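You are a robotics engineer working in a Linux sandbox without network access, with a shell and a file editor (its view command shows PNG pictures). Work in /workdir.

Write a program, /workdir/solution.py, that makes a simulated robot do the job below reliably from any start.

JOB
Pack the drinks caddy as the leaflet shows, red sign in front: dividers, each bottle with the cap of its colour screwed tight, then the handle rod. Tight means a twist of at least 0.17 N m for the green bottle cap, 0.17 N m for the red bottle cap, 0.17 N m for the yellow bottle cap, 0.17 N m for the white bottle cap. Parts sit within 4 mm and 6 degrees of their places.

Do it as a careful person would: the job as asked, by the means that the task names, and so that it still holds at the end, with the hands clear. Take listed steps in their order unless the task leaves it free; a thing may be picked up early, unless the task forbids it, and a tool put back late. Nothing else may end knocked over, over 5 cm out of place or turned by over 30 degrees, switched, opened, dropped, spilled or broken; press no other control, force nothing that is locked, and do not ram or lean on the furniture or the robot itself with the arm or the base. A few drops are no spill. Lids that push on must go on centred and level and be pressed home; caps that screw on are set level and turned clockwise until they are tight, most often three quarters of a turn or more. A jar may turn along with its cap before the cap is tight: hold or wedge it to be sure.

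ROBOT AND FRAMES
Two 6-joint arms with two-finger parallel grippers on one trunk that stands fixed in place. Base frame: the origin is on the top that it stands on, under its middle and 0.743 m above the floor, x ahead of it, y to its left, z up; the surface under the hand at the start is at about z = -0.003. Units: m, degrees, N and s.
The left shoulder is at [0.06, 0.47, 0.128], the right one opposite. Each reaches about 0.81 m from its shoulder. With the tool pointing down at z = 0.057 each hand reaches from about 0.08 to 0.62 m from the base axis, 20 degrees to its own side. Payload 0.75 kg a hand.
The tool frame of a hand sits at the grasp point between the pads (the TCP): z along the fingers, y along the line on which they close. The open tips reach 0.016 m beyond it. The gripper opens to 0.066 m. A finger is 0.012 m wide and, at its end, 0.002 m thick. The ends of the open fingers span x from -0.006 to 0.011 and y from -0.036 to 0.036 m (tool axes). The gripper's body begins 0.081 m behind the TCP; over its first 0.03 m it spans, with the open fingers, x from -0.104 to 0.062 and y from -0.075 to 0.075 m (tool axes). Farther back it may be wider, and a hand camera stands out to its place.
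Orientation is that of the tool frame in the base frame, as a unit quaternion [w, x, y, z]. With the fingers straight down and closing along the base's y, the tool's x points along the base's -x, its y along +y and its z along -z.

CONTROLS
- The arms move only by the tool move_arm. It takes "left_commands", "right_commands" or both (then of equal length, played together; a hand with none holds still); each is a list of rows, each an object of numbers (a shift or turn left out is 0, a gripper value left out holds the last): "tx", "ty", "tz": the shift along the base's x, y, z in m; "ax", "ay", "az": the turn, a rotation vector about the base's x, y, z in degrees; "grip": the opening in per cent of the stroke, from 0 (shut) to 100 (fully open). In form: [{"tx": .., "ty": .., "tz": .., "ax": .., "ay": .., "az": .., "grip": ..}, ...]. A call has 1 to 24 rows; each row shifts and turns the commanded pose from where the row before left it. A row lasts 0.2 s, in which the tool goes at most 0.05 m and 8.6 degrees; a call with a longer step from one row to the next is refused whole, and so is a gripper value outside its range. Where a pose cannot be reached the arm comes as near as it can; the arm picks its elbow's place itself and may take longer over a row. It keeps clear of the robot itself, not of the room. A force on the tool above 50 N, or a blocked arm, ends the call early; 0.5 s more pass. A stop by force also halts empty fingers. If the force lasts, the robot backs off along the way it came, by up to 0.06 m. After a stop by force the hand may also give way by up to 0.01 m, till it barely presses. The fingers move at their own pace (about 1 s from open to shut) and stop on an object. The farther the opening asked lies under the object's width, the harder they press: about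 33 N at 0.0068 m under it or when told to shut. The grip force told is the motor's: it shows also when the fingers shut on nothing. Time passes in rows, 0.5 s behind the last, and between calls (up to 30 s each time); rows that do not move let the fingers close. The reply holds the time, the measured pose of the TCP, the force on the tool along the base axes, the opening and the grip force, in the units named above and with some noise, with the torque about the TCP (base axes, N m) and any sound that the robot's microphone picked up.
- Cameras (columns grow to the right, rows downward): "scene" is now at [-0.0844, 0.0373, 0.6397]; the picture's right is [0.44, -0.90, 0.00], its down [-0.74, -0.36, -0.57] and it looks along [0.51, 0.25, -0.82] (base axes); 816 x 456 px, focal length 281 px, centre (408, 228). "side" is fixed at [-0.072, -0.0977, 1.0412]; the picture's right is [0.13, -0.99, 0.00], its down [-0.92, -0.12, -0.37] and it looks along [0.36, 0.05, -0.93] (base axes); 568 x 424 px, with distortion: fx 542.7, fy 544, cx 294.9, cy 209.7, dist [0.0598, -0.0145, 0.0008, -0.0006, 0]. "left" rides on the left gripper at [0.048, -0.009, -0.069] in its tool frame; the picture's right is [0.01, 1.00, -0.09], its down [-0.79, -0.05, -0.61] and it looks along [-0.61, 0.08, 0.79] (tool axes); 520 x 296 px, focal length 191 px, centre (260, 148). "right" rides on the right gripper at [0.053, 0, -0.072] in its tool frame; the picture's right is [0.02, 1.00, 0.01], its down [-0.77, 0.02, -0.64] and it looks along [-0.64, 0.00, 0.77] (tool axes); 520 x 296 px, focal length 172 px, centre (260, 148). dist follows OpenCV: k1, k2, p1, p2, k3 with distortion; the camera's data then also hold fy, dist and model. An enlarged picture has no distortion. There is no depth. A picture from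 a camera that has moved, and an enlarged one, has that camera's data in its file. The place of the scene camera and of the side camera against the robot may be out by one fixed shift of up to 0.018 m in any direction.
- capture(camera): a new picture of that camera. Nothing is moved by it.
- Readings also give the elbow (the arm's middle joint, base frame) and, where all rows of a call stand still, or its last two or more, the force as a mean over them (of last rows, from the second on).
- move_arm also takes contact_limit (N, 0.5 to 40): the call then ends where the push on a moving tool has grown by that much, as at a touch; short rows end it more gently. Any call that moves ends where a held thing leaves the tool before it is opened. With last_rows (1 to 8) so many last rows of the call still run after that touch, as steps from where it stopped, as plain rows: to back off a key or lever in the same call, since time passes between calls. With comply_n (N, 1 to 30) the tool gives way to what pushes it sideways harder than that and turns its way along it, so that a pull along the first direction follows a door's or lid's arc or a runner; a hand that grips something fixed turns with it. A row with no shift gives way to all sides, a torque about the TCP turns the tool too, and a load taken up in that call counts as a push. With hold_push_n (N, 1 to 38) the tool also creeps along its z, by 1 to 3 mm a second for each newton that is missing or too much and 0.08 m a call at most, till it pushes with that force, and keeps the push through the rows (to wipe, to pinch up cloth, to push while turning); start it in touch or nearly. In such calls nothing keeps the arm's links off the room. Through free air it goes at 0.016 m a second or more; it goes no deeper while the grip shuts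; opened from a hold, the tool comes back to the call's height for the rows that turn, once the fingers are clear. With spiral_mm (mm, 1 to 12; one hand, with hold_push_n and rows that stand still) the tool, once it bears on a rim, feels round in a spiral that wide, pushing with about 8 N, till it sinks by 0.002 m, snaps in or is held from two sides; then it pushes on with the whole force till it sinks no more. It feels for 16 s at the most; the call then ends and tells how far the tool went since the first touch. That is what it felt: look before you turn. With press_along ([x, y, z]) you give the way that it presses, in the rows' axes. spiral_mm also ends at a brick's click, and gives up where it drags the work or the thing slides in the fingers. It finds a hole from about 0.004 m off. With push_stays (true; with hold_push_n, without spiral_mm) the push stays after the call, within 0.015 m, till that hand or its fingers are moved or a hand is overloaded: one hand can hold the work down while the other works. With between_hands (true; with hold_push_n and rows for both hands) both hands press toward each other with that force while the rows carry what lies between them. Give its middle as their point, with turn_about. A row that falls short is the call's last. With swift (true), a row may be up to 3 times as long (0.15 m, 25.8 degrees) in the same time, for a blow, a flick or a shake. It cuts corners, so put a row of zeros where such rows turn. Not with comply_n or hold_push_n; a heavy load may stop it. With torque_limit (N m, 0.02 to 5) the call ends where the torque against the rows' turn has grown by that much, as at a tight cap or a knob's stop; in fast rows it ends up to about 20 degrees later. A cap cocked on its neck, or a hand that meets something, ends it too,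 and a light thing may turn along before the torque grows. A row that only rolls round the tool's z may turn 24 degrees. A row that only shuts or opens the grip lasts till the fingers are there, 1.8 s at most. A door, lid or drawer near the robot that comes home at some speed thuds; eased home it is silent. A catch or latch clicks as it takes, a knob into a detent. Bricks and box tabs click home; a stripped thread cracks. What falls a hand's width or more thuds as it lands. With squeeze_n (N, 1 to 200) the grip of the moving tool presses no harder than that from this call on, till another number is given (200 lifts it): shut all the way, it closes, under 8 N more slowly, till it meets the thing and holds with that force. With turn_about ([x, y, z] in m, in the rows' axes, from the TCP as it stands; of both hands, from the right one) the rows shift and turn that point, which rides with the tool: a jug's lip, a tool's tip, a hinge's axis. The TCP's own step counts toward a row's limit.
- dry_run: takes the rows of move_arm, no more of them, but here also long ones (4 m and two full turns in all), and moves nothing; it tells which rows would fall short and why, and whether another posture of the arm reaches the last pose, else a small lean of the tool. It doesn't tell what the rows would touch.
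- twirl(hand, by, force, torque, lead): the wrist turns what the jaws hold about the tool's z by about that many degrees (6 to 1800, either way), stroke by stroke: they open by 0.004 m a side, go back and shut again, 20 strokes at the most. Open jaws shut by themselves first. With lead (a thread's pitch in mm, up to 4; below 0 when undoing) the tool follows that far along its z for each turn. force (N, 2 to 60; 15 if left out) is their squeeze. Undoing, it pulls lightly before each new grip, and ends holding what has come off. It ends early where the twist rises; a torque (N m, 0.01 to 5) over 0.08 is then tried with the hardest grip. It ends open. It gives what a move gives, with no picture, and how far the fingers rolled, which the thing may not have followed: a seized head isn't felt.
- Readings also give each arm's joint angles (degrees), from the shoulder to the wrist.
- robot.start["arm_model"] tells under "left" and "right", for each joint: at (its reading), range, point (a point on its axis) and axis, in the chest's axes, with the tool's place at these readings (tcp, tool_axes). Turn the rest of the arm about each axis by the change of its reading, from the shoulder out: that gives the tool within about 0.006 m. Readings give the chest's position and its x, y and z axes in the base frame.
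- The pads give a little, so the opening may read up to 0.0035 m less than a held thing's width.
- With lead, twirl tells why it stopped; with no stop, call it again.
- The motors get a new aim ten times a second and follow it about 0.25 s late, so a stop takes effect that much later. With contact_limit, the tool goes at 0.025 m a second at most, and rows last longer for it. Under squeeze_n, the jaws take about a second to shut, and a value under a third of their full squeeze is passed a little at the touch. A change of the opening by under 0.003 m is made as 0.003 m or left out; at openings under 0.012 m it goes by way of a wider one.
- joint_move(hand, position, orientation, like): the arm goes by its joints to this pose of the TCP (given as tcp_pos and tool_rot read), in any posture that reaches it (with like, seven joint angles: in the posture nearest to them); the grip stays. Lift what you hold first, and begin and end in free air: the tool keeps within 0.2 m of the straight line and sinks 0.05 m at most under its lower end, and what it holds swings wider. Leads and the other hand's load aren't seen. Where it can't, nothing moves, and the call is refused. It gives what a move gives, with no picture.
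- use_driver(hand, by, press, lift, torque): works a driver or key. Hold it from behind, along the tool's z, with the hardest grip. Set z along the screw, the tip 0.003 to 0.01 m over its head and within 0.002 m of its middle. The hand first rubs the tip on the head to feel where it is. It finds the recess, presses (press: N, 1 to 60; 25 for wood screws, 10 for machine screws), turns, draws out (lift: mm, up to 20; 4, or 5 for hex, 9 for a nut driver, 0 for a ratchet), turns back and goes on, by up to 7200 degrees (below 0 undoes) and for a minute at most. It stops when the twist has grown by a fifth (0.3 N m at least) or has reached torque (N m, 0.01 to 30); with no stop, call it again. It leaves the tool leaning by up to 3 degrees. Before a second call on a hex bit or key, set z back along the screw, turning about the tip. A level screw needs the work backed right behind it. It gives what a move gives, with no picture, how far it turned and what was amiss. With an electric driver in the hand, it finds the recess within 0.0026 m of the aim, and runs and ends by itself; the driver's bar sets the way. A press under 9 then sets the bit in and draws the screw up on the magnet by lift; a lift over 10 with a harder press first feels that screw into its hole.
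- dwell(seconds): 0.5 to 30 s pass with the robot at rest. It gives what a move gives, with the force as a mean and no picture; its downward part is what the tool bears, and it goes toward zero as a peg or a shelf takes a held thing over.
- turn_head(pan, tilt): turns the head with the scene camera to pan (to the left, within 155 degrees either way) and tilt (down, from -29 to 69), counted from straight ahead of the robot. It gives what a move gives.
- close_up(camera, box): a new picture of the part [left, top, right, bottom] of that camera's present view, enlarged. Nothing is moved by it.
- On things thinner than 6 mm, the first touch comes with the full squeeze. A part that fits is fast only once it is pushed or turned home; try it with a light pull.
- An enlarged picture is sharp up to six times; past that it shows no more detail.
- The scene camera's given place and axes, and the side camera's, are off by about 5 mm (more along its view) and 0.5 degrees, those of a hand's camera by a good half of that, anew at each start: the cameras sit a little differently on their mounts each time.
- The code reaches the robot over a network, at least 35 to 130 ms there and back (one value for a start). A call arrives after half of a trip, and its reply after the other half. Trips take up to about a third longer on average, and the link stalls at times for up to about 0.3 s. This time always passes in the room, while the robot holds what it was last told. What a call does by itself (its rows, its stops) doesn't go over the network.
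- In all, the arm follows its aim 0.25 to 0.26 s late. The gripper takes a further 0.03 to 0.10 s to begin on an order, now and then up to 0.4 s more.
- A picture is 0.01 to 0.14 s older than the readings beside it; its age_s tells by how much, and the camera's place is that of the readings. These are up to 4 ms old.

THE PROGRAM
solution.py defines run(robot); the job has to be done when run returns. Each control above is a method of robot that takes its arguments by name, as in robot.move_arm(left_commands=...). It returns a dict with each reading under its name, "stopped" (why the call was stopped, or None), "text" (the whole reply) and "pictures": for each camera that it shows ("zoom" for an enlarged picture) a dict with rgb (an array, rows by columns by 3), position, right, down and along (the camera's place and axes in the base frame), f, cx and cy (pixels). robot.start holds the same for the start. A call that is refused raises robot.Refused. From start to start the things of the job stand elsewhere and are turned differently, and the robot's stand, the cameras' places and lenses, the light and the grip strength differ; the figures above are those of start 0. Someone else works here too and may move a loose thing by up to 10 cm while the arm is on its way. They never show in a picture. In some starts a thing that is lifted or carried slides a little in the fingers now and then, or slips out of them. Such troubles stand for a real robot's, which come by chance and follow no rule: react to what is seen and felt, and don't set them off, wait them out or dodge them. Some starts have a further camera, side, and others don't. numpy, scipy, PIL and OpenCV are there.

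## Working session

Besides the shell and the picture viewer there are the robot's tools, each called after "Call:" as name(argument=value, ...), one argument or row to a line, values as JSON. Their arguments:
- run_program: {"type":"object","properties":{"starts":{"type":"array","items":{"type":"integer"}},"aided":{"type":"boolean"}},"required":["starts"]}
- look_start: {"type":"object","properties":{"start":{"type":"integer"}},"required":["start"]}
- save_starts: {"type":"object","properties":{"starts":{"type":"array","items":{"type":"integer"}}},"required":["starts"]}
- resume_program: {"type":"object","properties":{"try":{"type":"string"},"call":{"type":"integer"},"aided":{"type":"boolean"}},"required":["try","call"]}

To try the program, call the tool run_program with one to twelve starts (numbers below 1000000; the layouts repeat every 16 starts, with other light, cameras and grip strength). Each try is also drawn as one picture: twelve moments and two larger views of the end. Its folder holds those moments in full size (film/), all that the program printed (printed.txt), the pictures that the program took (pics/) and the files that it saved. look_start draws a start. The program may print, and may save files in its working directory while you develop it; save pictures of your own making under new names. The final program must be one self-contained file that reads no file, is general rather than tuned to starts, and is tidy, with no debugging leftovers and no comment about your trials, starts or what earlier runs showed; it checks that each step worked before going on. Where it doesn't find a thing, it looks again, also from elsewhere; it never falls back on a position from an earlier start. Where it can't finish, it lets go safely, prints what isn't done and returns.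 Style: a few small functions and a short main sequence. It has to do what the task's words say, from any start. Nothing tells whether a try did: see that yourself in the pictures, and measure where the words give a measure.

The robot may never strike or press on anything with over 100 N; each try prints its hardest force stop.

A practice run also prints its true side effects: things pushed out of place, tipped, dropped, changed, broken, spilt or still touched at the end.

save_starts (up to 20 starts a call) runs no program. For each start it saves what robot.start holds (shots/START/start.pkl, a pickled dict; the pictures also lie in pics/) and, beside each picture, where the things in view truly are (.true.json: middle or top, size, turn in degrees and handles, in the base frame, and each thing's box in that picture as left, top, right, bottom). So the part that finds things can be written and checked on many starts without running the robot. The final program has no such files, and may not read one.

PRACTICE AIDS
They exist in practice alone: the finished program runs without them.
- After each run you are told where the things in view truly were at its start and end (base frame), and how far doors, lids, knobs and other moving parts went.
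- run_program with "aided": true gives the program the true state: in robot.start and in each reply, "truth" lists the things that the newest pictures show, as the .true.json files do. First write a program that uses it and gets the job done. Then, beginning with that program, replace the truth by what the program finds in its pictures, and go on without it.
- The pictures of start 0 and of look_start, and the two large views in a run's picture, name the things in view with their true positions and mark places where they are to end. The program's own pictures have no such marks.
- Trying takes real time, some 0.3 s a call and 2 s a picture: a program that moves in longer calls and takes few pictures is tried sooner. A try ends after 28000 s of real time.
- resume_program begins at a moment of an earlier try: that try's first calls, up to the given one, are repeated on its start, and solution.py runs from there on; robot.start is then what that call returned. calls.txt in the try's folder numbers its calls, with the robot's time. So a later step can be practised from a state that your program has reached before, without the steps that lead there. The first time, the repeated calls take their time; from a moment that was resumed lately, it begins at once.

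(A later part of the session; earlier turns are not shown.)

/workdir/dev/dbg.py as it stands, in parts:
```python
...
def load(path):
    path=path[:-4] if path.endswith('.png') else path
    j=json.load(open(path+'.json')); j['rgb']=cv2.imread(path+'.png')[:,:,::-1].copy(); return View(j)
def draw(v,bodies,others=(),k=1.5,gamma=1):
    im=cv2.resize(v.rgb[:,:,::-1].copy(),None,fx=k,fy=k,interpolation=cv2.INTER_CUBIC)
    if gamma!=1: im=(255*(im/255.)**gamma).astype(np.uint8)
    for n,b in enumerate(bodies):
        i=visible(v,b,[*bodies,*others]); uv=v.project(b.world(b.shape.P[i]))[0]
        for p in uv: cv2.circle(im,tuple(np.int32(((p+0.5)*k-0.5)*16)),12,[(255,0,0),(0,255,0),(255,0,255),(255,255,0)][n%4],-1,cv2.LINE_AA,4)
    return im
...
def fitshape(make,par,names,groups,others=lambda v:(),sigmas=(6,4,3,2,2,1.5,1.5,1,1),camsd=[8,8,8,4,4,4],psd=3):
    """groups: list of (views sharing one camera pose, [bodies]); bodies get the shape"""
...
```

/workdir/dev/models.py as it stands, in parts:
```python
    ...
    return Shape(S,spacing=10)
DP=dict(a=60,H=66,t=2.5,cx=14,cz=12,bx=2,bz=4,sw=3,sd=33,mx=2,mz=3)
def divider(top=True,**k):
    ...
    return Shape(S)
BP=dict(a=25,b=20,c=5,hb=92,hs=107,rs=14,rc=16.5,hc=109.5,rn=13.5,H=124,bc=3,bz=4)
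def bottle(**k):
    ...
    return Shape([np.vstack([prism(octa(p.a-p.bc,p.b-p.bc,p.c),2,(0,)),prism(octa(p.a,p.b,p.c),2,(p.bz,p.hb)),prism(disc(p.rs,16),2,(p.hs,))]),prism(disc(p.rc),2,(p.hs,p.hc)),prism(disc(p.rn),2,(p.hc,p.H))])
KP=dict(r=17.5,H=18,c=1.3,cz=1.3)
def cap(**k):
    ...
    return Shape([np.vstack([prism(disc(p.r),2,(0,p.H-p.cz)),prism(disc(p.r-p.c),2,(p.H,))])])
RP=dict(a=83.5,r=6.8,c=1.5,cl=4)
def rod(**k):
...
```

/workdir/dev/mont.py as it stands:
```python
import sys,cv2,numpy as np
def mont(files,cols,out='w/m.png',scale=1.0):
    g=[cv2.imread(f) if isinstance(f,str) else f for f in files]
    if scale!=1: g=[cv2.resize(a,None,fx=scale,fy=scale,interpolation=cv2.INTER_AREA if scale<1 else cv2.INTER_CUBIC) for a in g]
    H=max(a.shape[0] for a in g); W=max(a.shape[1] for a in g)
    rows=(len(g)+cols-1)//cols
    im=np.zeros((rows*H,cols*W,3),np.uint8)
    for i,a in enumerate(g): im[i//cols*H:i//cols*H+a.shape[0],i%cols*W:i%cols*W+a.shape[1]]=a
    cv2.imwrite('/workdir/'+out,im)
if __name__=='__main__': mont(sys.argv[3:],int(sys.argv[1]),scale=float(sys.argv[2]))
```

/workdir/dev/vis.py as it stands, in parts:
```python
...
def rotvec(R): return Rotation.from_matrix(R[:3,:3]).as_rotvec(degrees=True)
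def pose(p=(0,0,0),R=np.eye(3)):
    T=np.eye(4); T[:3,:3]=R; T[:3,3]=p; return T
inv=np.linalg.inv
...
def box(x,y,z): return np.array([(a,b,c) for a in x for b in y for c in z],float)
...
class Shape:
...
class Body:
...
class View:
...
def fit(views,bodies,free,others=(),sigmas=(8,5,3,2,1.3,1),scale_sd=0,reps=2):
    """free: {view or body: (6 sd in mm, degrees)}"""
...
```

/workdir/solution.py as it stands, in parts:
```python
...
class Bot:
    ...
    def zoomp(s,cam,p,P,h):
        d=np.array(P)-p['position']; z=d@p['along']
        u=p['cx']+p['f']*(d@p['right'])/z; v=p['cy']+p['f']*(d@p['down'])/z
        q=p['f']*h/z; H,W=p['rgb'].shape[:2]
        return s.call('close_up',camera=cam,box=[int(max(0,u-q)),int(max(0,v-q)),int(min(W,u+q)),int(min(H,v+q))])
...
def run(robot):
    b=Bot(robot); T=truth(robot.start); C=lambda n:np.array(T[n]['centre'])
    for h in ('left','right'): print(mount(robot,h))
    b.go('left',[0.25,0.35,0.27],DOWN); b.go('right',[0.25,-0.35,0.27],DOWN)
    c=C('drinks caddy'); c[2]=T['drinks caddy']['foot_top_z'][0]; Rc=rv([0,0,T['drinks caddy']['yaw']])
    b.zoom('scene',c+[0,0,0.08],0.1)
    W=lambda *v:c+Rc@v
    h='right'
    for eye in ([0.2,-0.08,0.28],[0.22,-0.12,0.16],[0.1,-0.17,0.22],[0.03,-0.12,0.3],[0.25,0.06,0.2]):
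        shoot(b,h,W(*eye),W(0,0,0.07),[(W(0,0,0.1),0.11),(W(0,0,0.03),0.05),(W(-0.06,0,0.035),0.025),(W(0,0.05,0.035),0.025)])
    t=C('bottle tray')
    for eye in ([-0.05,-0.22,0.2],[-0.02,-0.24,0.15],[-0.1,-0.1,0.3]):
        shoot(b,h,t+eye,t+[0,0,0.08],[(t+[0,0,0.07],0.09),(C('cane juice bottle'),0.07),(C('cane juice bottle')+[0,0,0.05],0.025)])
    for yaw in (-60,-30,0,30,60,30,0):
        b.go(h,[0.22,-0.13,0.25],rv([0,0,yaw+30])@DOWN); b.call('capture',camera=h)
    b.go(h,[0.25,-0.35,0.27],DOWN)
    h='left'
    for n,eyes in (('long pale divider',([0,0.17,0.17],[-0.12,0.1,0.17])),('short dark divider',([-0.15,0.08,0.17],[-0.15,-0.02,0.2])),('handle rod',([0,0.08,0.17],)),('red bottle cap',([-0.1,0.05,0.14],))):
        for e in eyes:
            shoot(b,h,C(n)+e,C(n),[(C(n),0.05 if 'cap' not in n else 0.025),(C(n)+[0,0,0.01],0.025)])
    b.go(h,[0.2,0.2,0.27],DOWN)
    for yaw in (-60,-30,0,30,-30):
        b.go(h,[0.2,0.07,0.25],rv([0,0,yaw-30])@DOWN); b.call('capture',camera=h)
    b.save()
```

View /workdir/w/m.png

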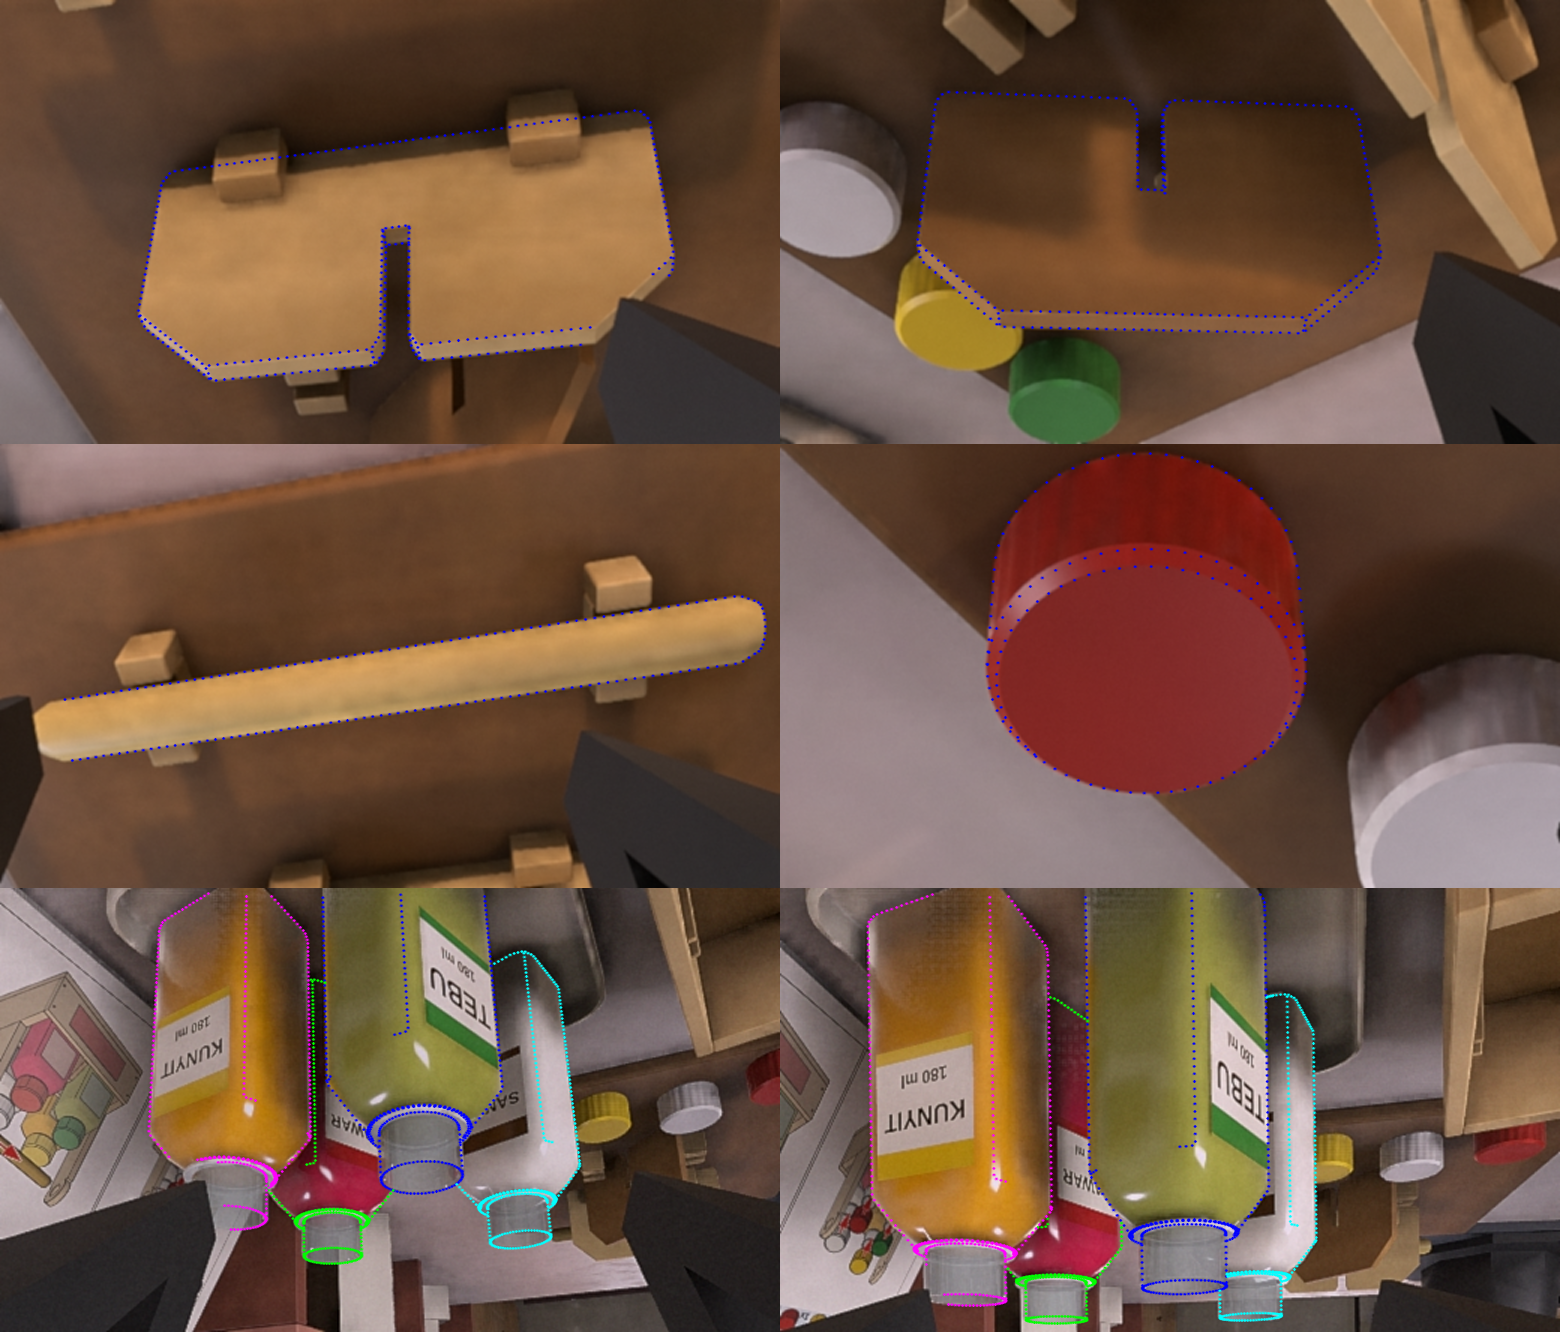

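```bash
cd /workdir/dev; python3 - <<'E'
s=open('models.py').read()
s=s.replace("DP=dict(a=60,H=66,t=2.5,cx=14,cz=12,bx=2,bz=4,sw=3,sd=33,mx=2,mz=3)","DP=dict(a=60,H=66,t=2.5,cx=18,cz=18,bx=2,bz=4,sw=3.05,sd=30,mx=2,mz=4)")
s=s.replace("BP=dict(a=25,b=20,c=5,hb=92,hs=107,rs=14,rc=16.5,hc=109.5,rn=13.5,H=124,bc=3,bz=4)","BP=dict(a=25,b=20,c=6.5,hb=91.5,hs=107,rs=15,rc=16.6,hc=108.7,rn=13,H=124,bc=4,bz=3)")
s=s.replace("RP=dict(a=83.5,r=6.8,c=1.5,cl=4)","RP=dict(a=83.5,r=7,c=1.8,cl=4)").replace("c=1.3,cz=1.3","c=1.1,cz=1.4")
s+='''
FP=dict(z=16,x0=-4,x1=6,y0=0,y1=1.5,X0=-12,X1=13,Y0=1,Y1=11)
def tips(g=66,**k):
    p=type('P',(),{**FP,**k})
    s=Shape([np.vstack([box((p.x0,p.x1),(e*(g/2+p.y0),e*(g/2+p.y1)),(p.z,)),box((p.X0,p.X1),(e*(g/2+p.Y0),e*(g/2+p.Y1)),(-10,))]) for e in (-1,1)],spacing=1)
    keep=s.P[:,2]>-9
    for a in ('P','T','N1','N2','len','part','sharp','hole'): setattr(s,a,getattr(s,a)[keep])
    s.sharp[:]=False
    return s
'''
open('models.py','w').write(s)
E
cat > t4.py <<'E'
from dbg import *
from models import *
def qrot(q): return Rotation.from_quat([q[1],q[2],q[3],q[0]]).as_matrix()
G=[];b=Body(tips(),np.eye(4))
for s in range(16):
    d=pickle.load(open(f'../shots/{s}/start.pkl','rb'))
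    for h in ('left','right'):
        v=View(d['pictures'][h]); v.T=inv(pose(d[h+'_tcp_pos'],qrot(d[h+'_tool_rot'])))@v.T; v.given=v.T.copy(); G.append([v])
        fit([v],[b],{v:[2,2,2,.3,.3,.3]},sigmas=(8,5,3,2))
par=fitshape(tips,FP,[n for n in FP if n not in('z','y0')],[(g,[b]) for g in G],camsd=[2,2,2,.3,.3,.3],sigmas=(3,3,2,2,2,1.5,1.5,1,1,1))
E=np.array([np.r_[(g[0].T-g[0].given)[:3,3]*1000,rotvec(g[0].T@inv(g[0].given))] for g in G]); print(E.mean(0),E.std(0)); print(E[:8])
P=np.array([g[0].given[:3,3]*1000 for g in G]); print(P.mean(0),P.std(0))
print(np.array([g[0].given[:3,2] for g in G]).std(0))
mont([draw(g[0],[b],k=3,gamma=0.6)[200:560,330:1230] for g in G[:6]],2,scale=0.9)
E
python3 t4.py
```

```text
1084 {'z': 16.0, 'x0': -3.29, 'x1': 6.34, 'y0': 0.0, 'y1': 1.83, 'X0': -11.34, 'X1': 12.2, 'Y0': 1.89, 'Y1': 11.52}
[-2.06 -0.04 -0.41 -0.03 -0.08  0.08] [1.63 1.75 2.56 0.19 0.13 0.29]
[[-0.44  1.8  -1.47  0.23 -0.02 -0.28]
 [ 0.72 -3.5   0.9   0.04  0.06  0.16]
 [-2.41  0.17  0.23 -0.05 -0.36  0.11]
 [-2.31 -0.2  -3.58 -0.   -0.12  0.16]
 [-1.02 -3.17 -4.09  0.14  0.02 -0.04]
 [-4.21 -0.99  2.51 -0.09 -0.02  0.1 ]
 [-1.25  0.43 -2.36 -0.53 -0.28  0.52]
 [-1.09  0.5   2.51 -0.06  0.01  0.33]]
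[ 49.79  -1.21 -71.11] [3.06 5.17 1.84]
[0.04 0.06 0.03]
```

View /workdir/w/m.png

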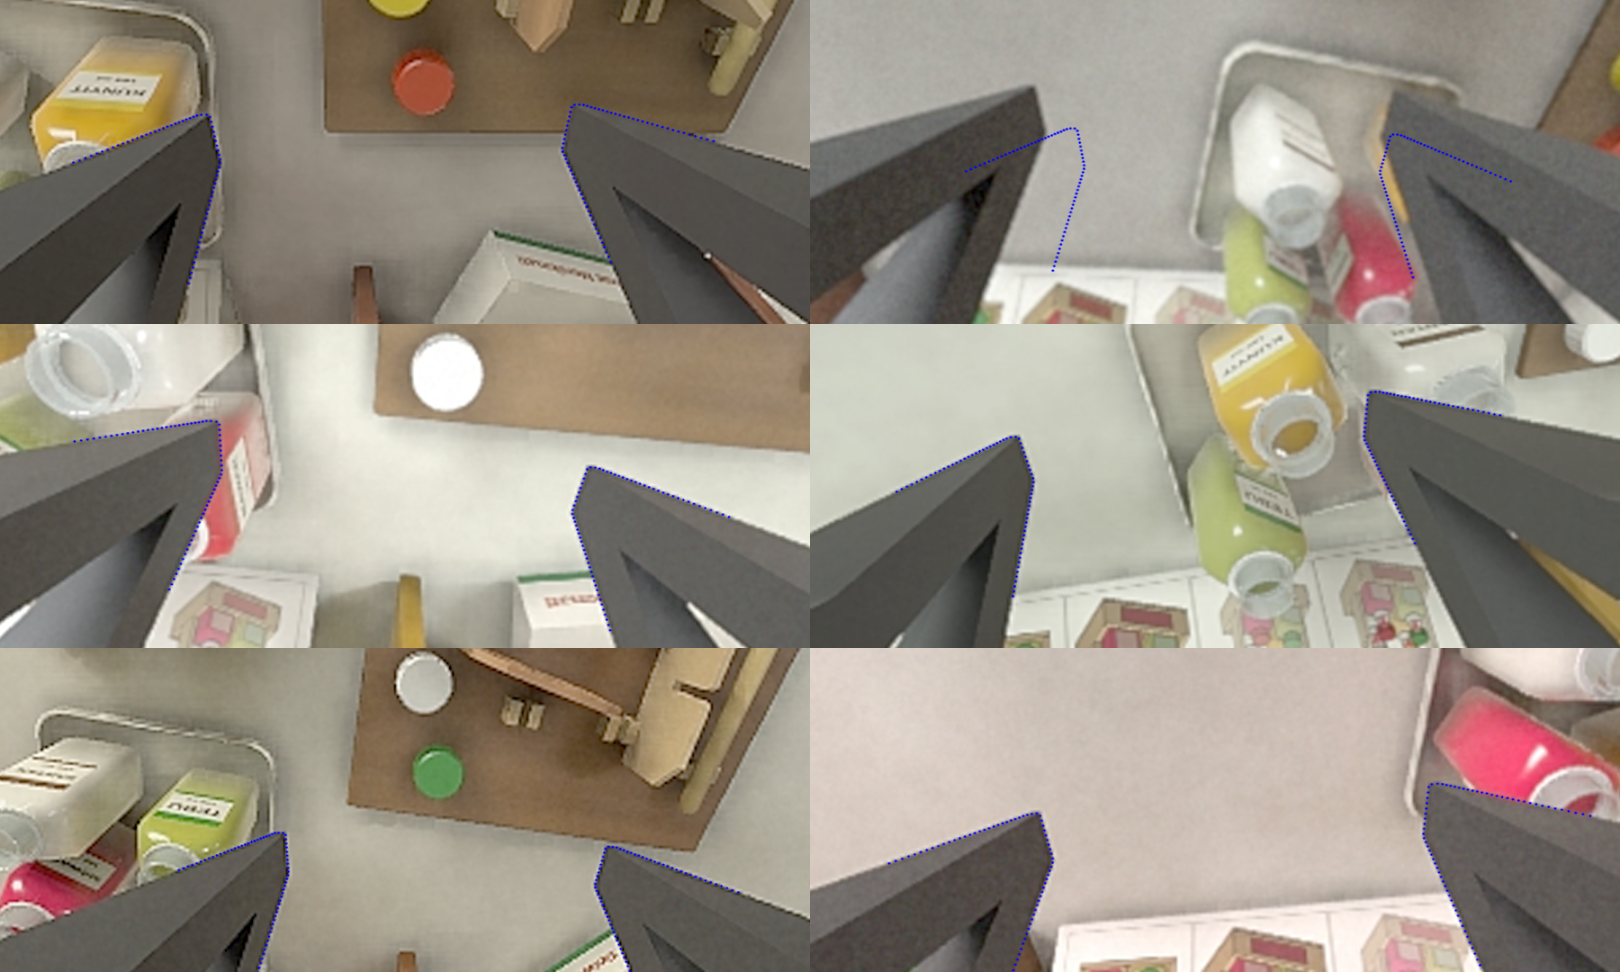

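```bash
cd /workdir; mkdir -p src; cat > src/a_geometry.py <<'E'
"""Pack the drinks caddy: dividers, bottles, caps, handle rod."""
import cv2
import numpy as np
from numpy.linalg import inv, norm
from scipy.spatial import ConvexHull
from scipy.spatial.transform import Rotation

MM = 0.001


class Trouble(Exception):
    """A step that did not work."""


# ---------------------------------------------------------------- geometry

def rot(*vector):
    """Rotation matrix of a rotation vector in degrees."""
    return Rotation.from_rotvec(np.ravel(vector).astype(float), degrees=True).as_matrix()


def rotvec(R):
    return Rotation.from_matrix(R[:3, :3]).as_rotvec(degrees=True)


def pose(p=(0, 0, 0), R=np.eye(3)):
    T = np.eye(4)
    T[:3, :3], T[:3, 3] = R, p
    return T


def apply(T, points):
    return np.asarray(points) @ T[:3, :3].T + T[:3, 3]


def nudged(T, shift=(0, 0, 0), turn=(0, 0, 0)):
    """T shifted, and turned about its own origin, along the base axes."""
    return pose(T[:3, 3] + shift, rot(turn) @ T[:3, :3])


def raised(T, height):
    return nudged(T, (0, 0, height))


def gap(A, B):
    """The shift and the turn that take pose A to pose B."""
    return B[:3, 3] - A[:3, 3], rotvec(B[:3, :3] @ A[:3, :3].T)


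def unit(v):
    return np.asarray(v, float) / norm(v)


def heading(T):
    return np.degrees(np.arctan2(T[1, 0], T[0, 0]))


def wrap(angle, period=360):
    return (angle + period / 2) % period - period / 2


def grid(*axes):
    return np.stack(np.meshgrid(*axes, indexing="ij"), -1).reshape(-1, len(axes)).astype(float)


def span(half, step):
    n = np.ceil(half / step)
    return np.arange(-n, n + 1) * step


E
cat > src/b_shapes.py <<'E'
# ---------------------------------------------------------------- shapes (mm, at scale 1)

class Shape:
    """Convex solids and sample points on their edges. Marks add edges but hide nothing."""

    def __init__(self, solids, marks=(), spacing=2.0, crease=0.8):
        hulls = [ConvexHull(points) for points in [*solids, *marks]]
        self.planes = [np.unique(h.equations.round(5), axis=0) for h in hulls[:len(solids)]]
        self.corners = np.vstack(solids)
        rows = np.vstack([self.edge_rows(h, k, spacing) for k, h in enumerate(hulls)])
        points, n1, n2, owner = rows[:, :3], rows[:, 6:9], rows[:, 9:12], rows[:, 13]
        mark, sharp = owner >= len(solids), (n1 * n2).sum(1) < crease
        a, b, c = (self.inside(points + 0.1 * (i * n1 + j * n2), owner) & ~mark
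                   for i, j in ((1, -1), (-1, 1), (1, 1)))
        concave = sharp & c & (a != b)
        n1[concave & a] *= -1
        n2[concave & b] *= -1
        keep = np.where(mark, sharp, ~(a | b | c) | concave)
        self.points, self.tangents, self.n1, self.n2 = np.split(rows[keep, :12], 4, axis=1)
        self.lengths, self.sharp = rows[keep, 12], sharp[keep]

    @staticmethod
    def edge_rows(hull, owner, spacing):
        rows, normals = [], hull.equations[:, :3]
        for i, neighbours in enumerate(hull.neighbors):
            for j in neighbours[(neighbours > i) & (normals[neighbours] @ normals[i] < 0.9999)]:
                a, b = hull.points[np.intersect1d(hull.simplices[i], hull.simplices[j])]
                n = int(np.ceil(norm(b - a) / spacing))
                rest = np.r_[unit(b - a), normals[i], normals[j], norm(b - a) / n, owner]
                rows += [np.r_[a + (k + 0.5) / n * (b - a), rest] for k in range(n)]
        return np.array(rows)

    def inside(self, points, owner=-1):
        return np.any([((points @ p[:, :3].T + p[:, 3]).max(1) < 0) & (owner != k)
                       for k, p in enumerate(self.planes)], axis=0)

    def outline(self, eye):
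        """The samples on silhouettes, and on creases that face the eye."""
        rays = eye - self.points
        front1, front2 = (rays * self.n1).sum(1) > 0, (rays * self.n2).sum(1) > 0
        return np.flatnonzero((front1 != front2) | (front1 & self.sharp))

    def hides(self, eye, points):
        rays = points - eye
        end, hidden = 1 - 0.5 / norm(rays, axis=1), np.zeros(len(points), bool)
        for p in self.planes:
            slope = rays @ p[:, :3].T + 1e-12
            t = -(p[:, :3] @ eye + p[:, 3] + 0.15) / slope
            enter, leave = np.where(slope < 0, t, 0).max(1), np.where(slope > 0, t, 1).min(1)
            hidden |= np.maximum(enter, 0) < np.minimum(leave, end)
        return hidden


def circle(radius, n=32):
    a = np.arange(n) * 2 * np.pi / n
    return radius * np.c_[np.cos(a), np.sin(a)]


def prism(outline, axis, *levels):
    return np.vstack([np.insert(np.array(outline, float), axis, v, axis=1) for v in levels])


def rounded(a, b, c):
    corner = np.array([(a, b - c), (a - 0.3 * c, b - 0.3 * c), (a - c, b)])
    return np.vstack([corner * signs for signs in grid((-1, 1), (-1, 1))])


FLOOR, WALL_TOP, POST_X, HOLE_Z, CADDY_TOP = 8.0, 55.2, 65.0, 179.0, 195.7
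DIVIDER_TOP, NECK_TOP, CAP_TOP, ROD_END = 66.0, 124.0, 18.0, 83.5


def caddy_shape():
    """x runs from post to post; the red sign is on the -y wall."""
    solids, marks = [grid((-60.4, 60.4), (-50.7, 50.7), (0, FLOOR))], []
    for e in (-1, 1):
        end = (e * 60.4, e * 69.5)
        solids += [grid((-69.5, 69.5), (e * 50.7, e * 57), (0, WALL_TOP)),
                   grid(end, (-57, 57), (0, WALL_TOP)),
                   grid(end, (-15.5, 15.5), (WALL_TOP, 166.5)),
                   prism(circle(CADDY_TOP - HOLE_Z) + (0, HOLE_Z), 0, *end)]
        marks.append(prism(circle(7.6, 24) + (0, HOLE_Z), 0, *end))
        for rib in ((-5.2, -3.2), (3.2, 5.2)):
            solids += [grid((e * 57.7, e * 60.4), rib, (FLOOR, 53.4)),
                       grid(rib, (e * 48, e * 50.7), (FLOOR, 53.4))]
    return Shape(solids, marks)


def divider_shape(half, slot_on_top):
    top = DIVIDER_TOP
    side = [(half - 2, 0), (half, 4), (half, top - 18), (half - 18, top)]
    side += [(5, top), (3, top - 4), (3, 0)] if slot_on_top else [(3, top), (3, 4), (5, 0)]
    bridge = grid((-3, 3), (-2.5, 2.5), (0, 30) if slot_on_top else (30, top))
    return Shape([prism(np.array(side) * (e, 1), 1, -2.5, 2.5) for e in (-1, 1)] + [bridge])


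def bottle_shape():
    body = np.vstack([prism(rounded(21, 16, 6.5), 2, 0), prism(rounded(25, 20, 6.5), 2, 3, 91.5),
                      prism(circle(15, 16), 2, 107)])
    collar, neck = prism(circle(16.6), 2, 107, 108.7), prism(circle(13), 2, 108.7, NECK_TOP)
    return Shape([body, collar, neck], crease=0.3)


def fingertip_shape(opening):
    """The last 26 mm of both fingers, in the tool frame."""
    g = opening / 2
    tips = Shape([np.vstack([grid((-1.3, 8.3), (e * g, e * (g + 1.8)), (16,)),
                             grid((-9.3, 14.2), (e * (g + 1.9), e * (g + 11.5)), (-10,))])
                  for e in (-1, 1)], spacing=1, crease=-1)
    tips.n2[tips.points[:, 2] < -9] = tips.n1[tips.points[:, 2] < -9]
    return tips


def hand_shape(opening, margin):
    """Fingers, rail, camera block and wrist, grown by a margin, in the tool frame."""
    g, m = opening / 2, margin
    sections = ((16 + m, -1.3, 8.3, 0, 2), (-38, -19, 25, 3.5, 24), (-60, -28, 34, 5, 26), (-81, -18, 24, 5, 26))
    fingers = [np.vstack([grid((x0 - m, x1 + m), (e * (g + y0 - m), e * (g + y1 + m)), (z,))
                          for z, x0, x1, y0, y1 in sections]) for e in (-1, 1)]
    boxes = (((-33, 24), (-75, 75), (-110, -81)), ((-38, 24), (-30, 30), (-230, -110)),
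             ((-108, -38), (-22, 22), (-158, -111)), ((24, 62), (-10, 10), (-110, -85)))
    return Shape(fingers + [grid(*(np.add(side, (-m, m)) for side in b)) for b in boxes], spacing=200)


CADDY, BOTTLE = caddy_shape(), bottle_shape()
LONG, SHORT = divider_shape(60, True), divider_shape(50, False)
CAP = Shape([np.vstack([prism(circle(17.5), 2, 0, CAP_TOP - 1.4), prism(circle(16.4), 2, CAP_TOP)])], crease=0.7)
ROD = Shape([np.vstack([prism(circle(7, 24), 0, 4 - ROD_END, ROD_END - 4),
                        prism(circle(5.2, 24), 0, -ROD_END, ROD_END)])])


class Body:
    """A shape at a pose in the room."""

    def __init__(self, name, shape, T=np.eye(4), scale=1.0):
        self.name, self.shape, self.T, self.scale = name, shape, T, scale

    def world(self, points):
        return apply(self.T, np.asarray(points) * self.scale * MM)

    def local(self, points):
        return apply(inv(self.T), points) / (self.scale * MM)

    def frame(self, point, R=np.eye(3)):
        """The pose of a frame fixed to this body."""
        return pose(self.world(point), self.T[:3, :3] @ R)


E
cat > src/c_vision.py <<'E'
# ---------------------------------------------------------------- fitting shapes to pictures

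class View:
    """A picture, the pose of its camera, and the bodies that only block its sight."""

    def __init__(self, picture):
        U, _, Vt = np.linalg.svd(np.c_[picture["right"], picture["down"], picture["along"]])
        self.told = self.T = pose(picture["position"], U @ Vt)
        self.f, self.centre = picture["f"], np.array([picture["cx"], picture["cy"]]) - 0.5
        self.rgb = np.asarray(picture["rgb"], np.uint8)
        self.size = np.array(self.rgb.shape[1::-1])
        self.log = np.log(cv2.GaussianBlur(self.rgb.astype(np.float32), (0, 0), 0.7) + 25)
        self.blockers, self.distances = [], None

    def project(self, points):
        x = apply(inv(self.T), points)
        return self.centre + self.f * x[..., :2] / np.maximum(x[..., 2:], MM)

    def pixel(self, point):
        """The size of a pixel at this point, in metres."""
        return norm(point - self.T[:3, 3]) / self.f

    def visible(self, body, others=(), points=None):
        """Indices of the body's edge samples (or of the given points) that can be seen."""
        eye = self.T[:3, 3]
        if points is None:
            index, points = body.shape.outline(body.local(eye)), body.shape.points
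        else:
            index = np.arange(len(points))
        X = body.world(points[index])
        uv = self.project(X)
        ok = ((X - eye) @ self.T[:3, 2] > 0.02) & (uv > 3).all(1) & (uv < self.size - 4).all(1)
        for other in dict.fromkeys([*self.blockers, body, *others]):
            index, X = index[ok], X[ok]
            ok = ~other.shape.hides(other.local(eye), other.local(X))
        return index[ok]

    def trace(self, body, index):
        """Place, pixel, image direction and weight (by image length) of edge samples."""
        shape = body.shape
        X = body.world(shape.points[index])
        uv = self.project(X)
        along = (self.project(body.world(shape.points[index] + 0.01 * shape.tangents[index])) - uv) * 100
        size = norm(along, axis=1) + 1e-9
        return X, uv, along / size[:, None], np.minimum(size * shape.lengths[index], 6) / 6

    def nearest_edges(self, uv, along, sigma):
        """The offset across each sample to the likeliest picture edge, and a weight from 0 to 1."""
        reach = int(2.5 * sigma + 3)
        steps = np.arange(-reach, reach + 1.0)
        lines = uv[:, None] + steps[:, None] * (along[:, ::-1] * (-1, 1))[:, None]
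        profile = np.mean([cv2.remap(self.log, (lines + a * along[:, None]).astype(np.float32), None,
                                     cv2.INTER_LINEAR, borderMode=cv2.BORDER_REPLICATE)
                           for a in (-1.5, 0, 1.5)], axis=0)
        slope = norm(profile[:, 2:] - profile[:, :-2], axis=2)
        a, b, c = slope[:, :-2], slope[:, 1:-1], slope[:, 2:]
        peak = (b > a) & (b >= c)
        offset = peak * (steps[2:-2] + 0.5 * (c - a) / np.maximum(2 * b - a - c, 1e-6))
        weight = peak * b ** 2 / (b ** 2 + 0.1 ** 2) * (0.5 + 0.5 * b / (slope.max(1, keepdims=True) + 1e-6))
        weight = weight * np.exp(-0.5 * (offset / sigma) ** 2)
        best = np.arange(len(uv)), weight.argmax(1)
        return offset[best], weight[best]

    def closeness(self, tolerance):
        """For each of 8 edge directions, a map of how near such an edge is, less the local mean."""
        if self.distances is None:
            smooth = cv2.GaussianBlur(self.log, (0, 0), 0.8)
            gx, gy = (cv2.Sobel(smooth, cv2.CV_32F, *d) for d in ((1, 0), (0, 1)))
            strongest = (gx ** 2 + gy ** 2).argmax(2)[..., None]
            gx, gy = (np.take_along_axis(g, strongest, 2)[..., 0] for g in (gx, gy))
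            edges = cv2.Canny(np.int16(gx * 500), np.int16(gy * 500), 45, 100, L2gradient=True) > 0
            angle = np.degrees(np.arctan2(gy, gx)) + 90
            self.distances = [cv2.distanceTransform(np.uint8(~edges | (abs(wrap(angle - 22.5 * k, 180)) > 20)),
                                                    cv2.DIST_L2, 3) for k in range(8)]
        maps = [np.exp(-0.5 * np.minimum(d / tolerance, 9) ** 2) for d in self.distances]
        return np.array([m - 0.7 * cv2.blur(m, (int(8 * tolerance) | 1,) * 2) for m in maps])


def fit(views, bodies, free, others=(), sigmas=(4, 2.5, 1.5, 1, 1), scale_sd=0.0):
    """Move the free views and bodies till the bodies' edges lie on those in the pictures.

    free maps each to six standard deviations (mm, degrees; base axes) of its present pose.
    Returns the share of each body's visible edges that the pictures show.
    """
    things, start, scale = list(free), [t.T for t in free], bodies[0].scale
    sd = np.r_[np.ravel([np.multiply(free[t], [MM] * 3 + [1] * 3) for t in things]), scale_sd] + 1e-9
    for sigma in sigmas:
        seen = [(v, b, v.visible(b, [*bodies, *others])) for v in views for b in bodies]
        for _ in range(2):
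            moved = np.r_[np.ravel([gap(T, t.T) for t, T in zip(things, start)]), bodies[0].scale / scale - 1]
            A, y, tally = np.eye(len(sd)), -moved / sd, {b: np.array([0, 3.0]) for b in bodies}
            for view, body, index in (s for s in seen if len(s[2])):
                X, uv, along, length = view.trace(body, index)
                offset, weight = view.nearest_edges(uv, along, sigma)
                tally[body] += weight @ length, length.sum()
                across, depth = along[:, ::-1] * (-1, 1), (X - view.T[:3, 3]) @ view.T[:3, 2]
                g = np.c_[across * view.f, -((uv - view.centre) * across).sum(1)] @ view.T[:3, :3].T / depth[:, None]
                J = np.zeros((len(X), len(sd)))
                J[:, -1] = (g * (X - body.T[:3, 3])).sum(1)
                for thing, sign in ((body, 1), (view, -1)):
                    if thing in free:
                        k = 6 * things.index(thing)
                        J[:, k:k + 6] = sign * np.c_[g, np.radians(np.cross(X - thing.T[:3, 3], g))]
                J, weight = J * sd, weight * length / (2 * sigma ** 2)
                A, y = A + J.T @ (J * weight[:, None]), y + J.T @ (weight * offset)
            step = sd * np.linalg.solve(A, y)
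            for k, thing in enumerate(things):
                thing.T = nudged(thing.T, step[6 * k:6 * k + 3], step[6 * k + 3:6 * k + 6])
            for body in bodies:
                body.scale *= 1 + step[-1]
    return {b: found / total for b, (found, total) in tally.items()}


def match(view, bodies, motions, maps, others=()):
    """How well the bodies' edges meet the picture's after each of many small motions (4 x 4)."""
    traces = [view.trace(b, view.visible(b, [*bodies, *others])) for b in bodies]
    X, _, along, length = (np.concatenate(column) for column in zip(*traces))
    if len(X) < 8:
        return np.zeros(len(motions))
    pick = np.searchsorted(np.cumsum(length), np.linspace(0.001, 0.999, 160) * length.sum())
    direction = np.round(np.degrees(np.arctan2(along[pick, 1], along[pick, 0])) / 22.5).astype(int) % 8
    x = (inv(view.T) @ motions)[:, :3] @ np.c_[X[pick], np.ones(len(pick))].T
    u, v = (np.round(view.centre[k] + view.f * x[:, k] / np.maximum(x[:, 2], MM)).astype(int) for k in (0, 1))
    inside = (u >= 0) & (u < view.size[0]) & (v >= 0) & (v < view.size[1])
    return (maps[direction, v * inside, u * inside] * inside).mean(1)


def shifts(offsets):
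    motions = np.tile(np.eye(4), (len(offsets), 1, 1))
    motions[:, :3, 3] = offsets
    return motions


def peaks(scores, places, apart, count):
    """Indices of the best scores whose places lie apart from each other."""
    scores, found = np.array(scores, float), []
    while len(found) < count and np.isfinite(scores).any():
        found.append(scores.argmax())
        scores[norm(places - places[found[-1]], axis=1) < apart] = -np.inf
    return found


def best_fit(thing, starts, sd, views, bodies, others=()):
    """Fit one view or body from several starting poses, keep the best, and return its share."""
    results = []
    for T in starts:
        thing.T = T
        share = fit(views, bodies, {thing: sd}, others, (4, 2.5, 1.5, 1))
        results.append((np.mean(list(share.values())), thing.T))
    share, thing.T = max(results, key=lambda r: r[0])
    return share


def register(view, bodies, sd, others=()):
    """Correct the camera's pose from bodies whose places are known; sd in mm and degrees."""
    middle = np.mean([b.world(b.shape.corners.mean(0)) for b in bodies], axis=0)
    pixel, start = view.pixel(middle), view.T
    reach = 2.5 * np.hypot(sd[0] * MM, np.radians(sd[1]) * pixel * view.f)
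    step = max(2.5 * pixel, reach / 14)
    offsets = grid(span(reach, step), span(reach, step), (0,)) @ start[:3, :3].T
    scores = match(view, bodies, shifts(offsets), view.closeness(step / pixel), others)
    starts = [start] + [nudged(start, -offsets[k]) for k in peaks(scores, offsets, 2.5 * step, 2)]
    return best_fit(view, starts, [sd[0]] * 3 + [sd[1]] * 3, [view], bodies, others)


E
cat > src/d_arm.py <<'E'
# ---------------------------------------------------------------- arms

DOWN = np.diag([-1.0, 1.0, -1.0])
STROKE = 66.0
UPPER_ARM, FOREARM, HAND = 0.306, 0.3, 0.2


class Arm:
    """One arm. Poses are true ones: the readings plus the error that the hand camera last showed."""

    def __init__(self, rig, name):
        self.rig, self.name, self.side = rig, name, 1 if name == "left" else -1
        self.shoulder = np.add(rig.state["arm_model"][name]["point"][1], rig.state["chest position"])
        self.error = np.zeros(3), np.zeros(3)
        self.mount = inv(self.read()) @ View(rig.state["pictures"][name]).T
        self.load, self.grasp = None, None

    def reading(self, key):
        return np.array(self.rig.state[f"{self.name}_{key}"])

    def read(self):
        return pose(self.reading("tcp_pos"), Rotation.from_quat(np.roll(self.reading("tool_rot"), -1)).as_matrix())

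    @property
    def T(self):
        return nudged(self.read(), *self.error)

    @property
    def opening(self):
        return float(self.reading("grip_width")) / MM

    def body(self, margin=2.0):
        return Body(self.name, hand_shape(self.opening, margin), self.T)

    def joints(self, T):
        """Stretch (0 to 1), then forearm roll, wrist pitch and wrist roll in degrees, for a tool pose."""
        wrist = T[:3, 3] - HAND * T[:3, 2] - self.shoulder
        reach = norm(wrist)
        across = unit([-wrist[1], wrist[0], 0])
        bend = np.arccos(np.clip((FOREARM ** 2 + reach ** 2 - UPPER_ARM ** 2) / (2 * FOREARM * reach), -1, 1))
        forearm, z = rot(np.degrees(bend) * across) @ unit(wrist), T[:3, 2]
        x = np.cross(unit(np.cross(forearm, z)), z)
        angles = (np.arctan2(z @ across, z @ np.cross(across, forearm)), np.arccos(forearm @ z),
                  np.arctan2(np.cross(x, T[:3, 0]) @ z, x @ T[:3, 0]))
        return reach / (UPPER_ARM + FOREARM), *np.degrees(angles)

    def slack(self, T):
        """How far a pose is inside the arm's range: below 0 out of reach, 1 or more at ease."""
        stretch, twist, pitch, roll = self.joints(T)
        return min((0.99 - stretch) / 0.06, (stretch - 0.25) / 0.1, (110 - abs(twist)) / 30,
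                   (122 - pitch) / 10, (pitch - 15) / 20, (168 - abs(roll)) / 20)

    def send(self, rows, **options):
        """Play rows of (shift, turn) or (shift, turn, opening in mm); returns why it stopped, or None."""
        rows = [dict(zip(("tx", "ty", "tz", "ax", "ay", "az", "grip"),
                         map(float, [*row[0], *row[1], *(min(100, 100 * g / STROKE) for g in row[2:])])))
                for row in rows]
        for k in range(0, len(rows), 24):
            stopped = self.rig.call("move_arm", **{f"{self.name}_commands": rows[k:k + 24]}, **options)["stopped"]
            if stopped:
                return stopped
        return None

    def path(self, *goals, step=0.03):
        """Rows along straight lines through the goals, with the wrist rolling within its range."""
        poses = [self.T]
        for goal in goals:
            start = poses[-1]
            roll = self.joints(goal)[3] - self.joints(start)[3]
            shift, turn = gap(start, goal @ pose(R=rot(0, 0, -roll)))
            n = int(max(norm(shift) / step, (norm(turn) + abs(roll)) / 8)) + 1
            poses += [nudged(start, t * shift, t * turn) @ pose(R=rot(0, 0, t * roll))
                      for t in np.arange(1, n + 1) / n]
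        return [gap(a, b) for a, b in zip(poses, poses[1:])]

    def move(self, *goals, step=0.03, **options):
        stopped = self.send(self.path(*goals, step=step), **options)
        if stopped:
            raise Trouble(f"the {self.name} arm was stopped: {stopped}")

    def settle(self, goal, within=0.5, tries=10):
        """Work the soft joints onto a goal (within mm)."""
        for _ in range(tries):
            shift, turn = gap(self.T, goal)
            if norm(shift) < within * MM and norm(turn) < 0.6 * within:
                return
            self.move(goal)

    def grip(self, opening, **options):
        self.send([((0, 0, 0), (0, 0, 0), opening)], **options)


E
cat > src/e_rig.py <<'E'
class Rig:
    """The robot: its last readings, its two arms and its cameras."""

    def __init__(self, robot):
        self.robot, self.state = robot, dict(robot.start)
        self.left, self.right = self.arms = [Arm(self, name) for name in ("left", "right")]
        self.head_error = np.zeros(3), np.zeros(3)

    def call(self, control, **arguments):
        reply = getattr(self.robot, control)(**arguments)
        self.state.update({key: value for key, value in reply.items() if key != "pictures"})
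        for arm in self.arms:
            if arm.load:
                arm.load.T = arm.T @ arm.grasp
        return reply

    def picture(self, camera, T, points):
        """A picture from a camera at pose T, enlarged to the given points if there are any."""
        if points is None:
            return View(self.call("capture", camera=camera)["pictures"][camera])
        whole = View(self.robot.start["pictures"][camera])
        whole.T = T
        uv = np.clip(whole.project(points), 0, whole.size)
        half = np.clip(max(np.ptp(uv, axis=0) / whole.size) / 2, 1 / 12, 1 / 2) * whole.size
        middle = np.clip((uv.min(0) + uv.max(0)) / 2, half, whole.size - half)
        box = [int(v) for v in (*(middle - half), *(middle + half))]
        return View(self.call("close_up", camera=camera, box=box)["pictures"]["zoom"])

    def hand_view(self, arm, points=None):
        view = self.picture(arm.name, arm.T @ arm.mount, points)
        view.T, view.blockers = arm.T @ arm.mount, [a.body(2 if a is arm else 5) for a in self.arms]
        return view

    def calibrate(self, arm):
        """Find where the hand camera truly sits, from the open fingertips in its picture."""
        tips = Body("fingertips", fingertip_shape(arm.opening), arm.T)
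        view = self.hand_view(arm, tips.world(grid((-12, 20), (-50, 50), (-10, 20))))
        view.blockers = []
        offsets = grid(*[span(9 * MM, 1.5 * MM)] * 3)
        scores = match(view, [tips], shifts(offsets), view.closeness(4))
        starts = [nudged(view.T, -offsets[k]) for k in peaks(scores, offsets, 4 * MM, 4)]
        share = best_fit(view, starts, [3, 3, 3, 0.05, 0.05, 0.05], [view], [tips])
        arm.mount = inv(tips.T) @ view.T
        return share

    def orient(self, arm, bodies, others=(), points=None, sd=(6, 3)):
        """Look at known bodies with the hand camera, and correct the hand's pose by them."""
        view = self.hand_view(arm, points)
        share = register(view, bodies, sd, others)
        arm.error = gap(arm.read(), view.T @ inv(arm.mount))
        return view, share


E
cat > dev/hook.py <<'E'


# ---- development only
import pickle, time, os
np.set_printoptions(precision=2, suppress=True, linewidth=170)
_n = [0]
def show(tag, view, bodies, others=()):
    k = 1.5 if view.size[0] < 600 else 1.0
    im = cv2.resize(view.rgb[:, :, ::-1].copy(), None, fx=k, fy=k, interpolation=cv2.INTER_CUBIC)
    for n, b in enumerate(bodies):
        for p in view.project(b.world(b.shape.points[view.visible(b, [*bodies, *others])])):
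            cv2.circle(im, tuple(np.int32(((p + 0.5) * k - 0.5) * 16)), 11, [(255, 0, 0), (0, 255, 0), (255, 0, 255), (255, 255, 0)][n % 4], -1, cv2.LINE_AA, 4)
    _n[0] += 1
    cv2.putText(im, f'{_n[0]} {tag}', (5, 18), 0, 0.6, (0, 255, 255), 2)
    cv2.imwrite(f'v{_n[0]:03d}_{tag}.jpg', im, [cv2.IMWRITE_JPEG_QUALITY, 88])
def G(A, B):
    s, t = gap(A, B); return f'{s*1000} {t}'
def TR(rig): return {t['name']: t for t in rig.state.get('truth', [])}
NAMES = {'caddy': ('drinks caddy', CADDY), 'long divider': ('long pale divider', LONG), 'short divider': ('short dark divider', SHORT), 'rod': ('handle rod', ROD),
         **{f'{c} cap': (f'{c} bottle cap', CAP) for c in ('green', 'red', 'yellow', 'white')},
         **{f'{c} bottle': (f'{n} bottle', BOTTLE) for c, n in (('green', 'cane juice'), ('red', 'rose drink'), ('yellow', 'turmeric drink'), ('white', 'coconut milk'))}}
def true_bodies(truth, s=None):
    T = {t['name']: t for t in truth}; out = {}
    s = s or T['drinks caddy']['size'][2] / 0.1953
    for n, (tn, sh) in NAMES.items():
        if tn in T:
            t = T[tn]; z = t['centre'][2] if n == 'rod' else t['foot_top_z'][0]
            out[n] = Body(n, sh, pose((*t['centre'][:2], z), rot(0, 0, t['yaw'])), s)
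    return out
E
cat > dev/build.sh <<'E'
#!/bin/bash
cd /workdir
if [ -z "$1" ]; then cat src/*.py > solution.py; else cat src/*.py dev/hook.py dev/$1.py > solution.py; fi
python3 -m py_compile solution.py
E
chmod +x dev/build.sh
cat > dev/e2.py <<'E'
def run(robot):
    rig=Rig(robot); B=true_bodies(robot.start['truth']); c=B['caddy']; L,R=rig.arms
    L.move(pose((0.25,0.3,0.25),DOWN)); R.move(pose((0.25,-0.3,0.27),DOWN))
    for a in rig.arms:
        m=a.mount; print(a.name,rig.calibrate(a),G(m,a.mount))
    rng=np.random.default_rng(0)
    for k in range(4):
        goal=pose(np.array((0.2,-0.25,0.12))+rng.normal(size=3)*0.02,DOWN); out=[]
        for i in range(9):
            R.move(goal); s,t=gap(R.T,goal); out.append((norm(s)*1000,norm(t)))
        print(np.array(out).T)
    # roll axis
    R.move(pose((0.2,-0.25,0.26),DOWN))
    p=c.world((0,0,0))+(-0.02,-0.05,0.27); Ts=[]
    R.move(pose(p,rot(0,0,-30)@DOWN))
    for k in range(4):
        v,sh=rig.orient(R,[c]); show('roll',v,[c]); print(round(sh,2),R.error[0]*1000,R.error[1],R.reading('joint angles'))
        Ts.append(R.T)
        R.send([((0,0,0),-R.read()[:3,2]*8)]*5)
    for a,b in zip(Ts,Ts[1:]): print(G(np.eye(4),inv(a)@b))
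    # turn the caddy by a post
    e=1 if c.world((1,0,0))[1]<c.T[1,3] else -1
    opts=[c.frame((e*POST_X,0,CADDY_TOP-6),rot(0,0,a)@DOWN) for a in (90,-90)]
    g=max(opts,key=lambda T:-abs(R.joints(T)[3]))
    print([R.joints(o) for o in opts])
    R.move(raised(g,0.05)); v,sh=rig.orient(R,[c]); show('post',v,[c]); print(round(sh,2),R.error[0]*1000,R.error[1])
    R.grip(40); R.move(g); R.settle(g,1); R.grip(0); print(R.opening,R.reading('grasp_force'),R.reading('ft_force'))
    R.load,R.grasp=c,inv(R.T)@c.T
    R.move(raised(R.T,0.01)); print(rig.call('dwell',seconds=0.5)['text'])
    goal=pose((0.15,-0.04,c.T[2,3]),rot(0,0,-90))
    R.move(goal@inv(R.grasp)); R.move(raised(goal,-0.01)@inv(R.grasp)); R.load=None; R.grip(50)
    R.move(raised(R.T,0.05))
    rig.call('capture',camera='scene')
E
dev/build.sh e2
```

```text
(no output)
```

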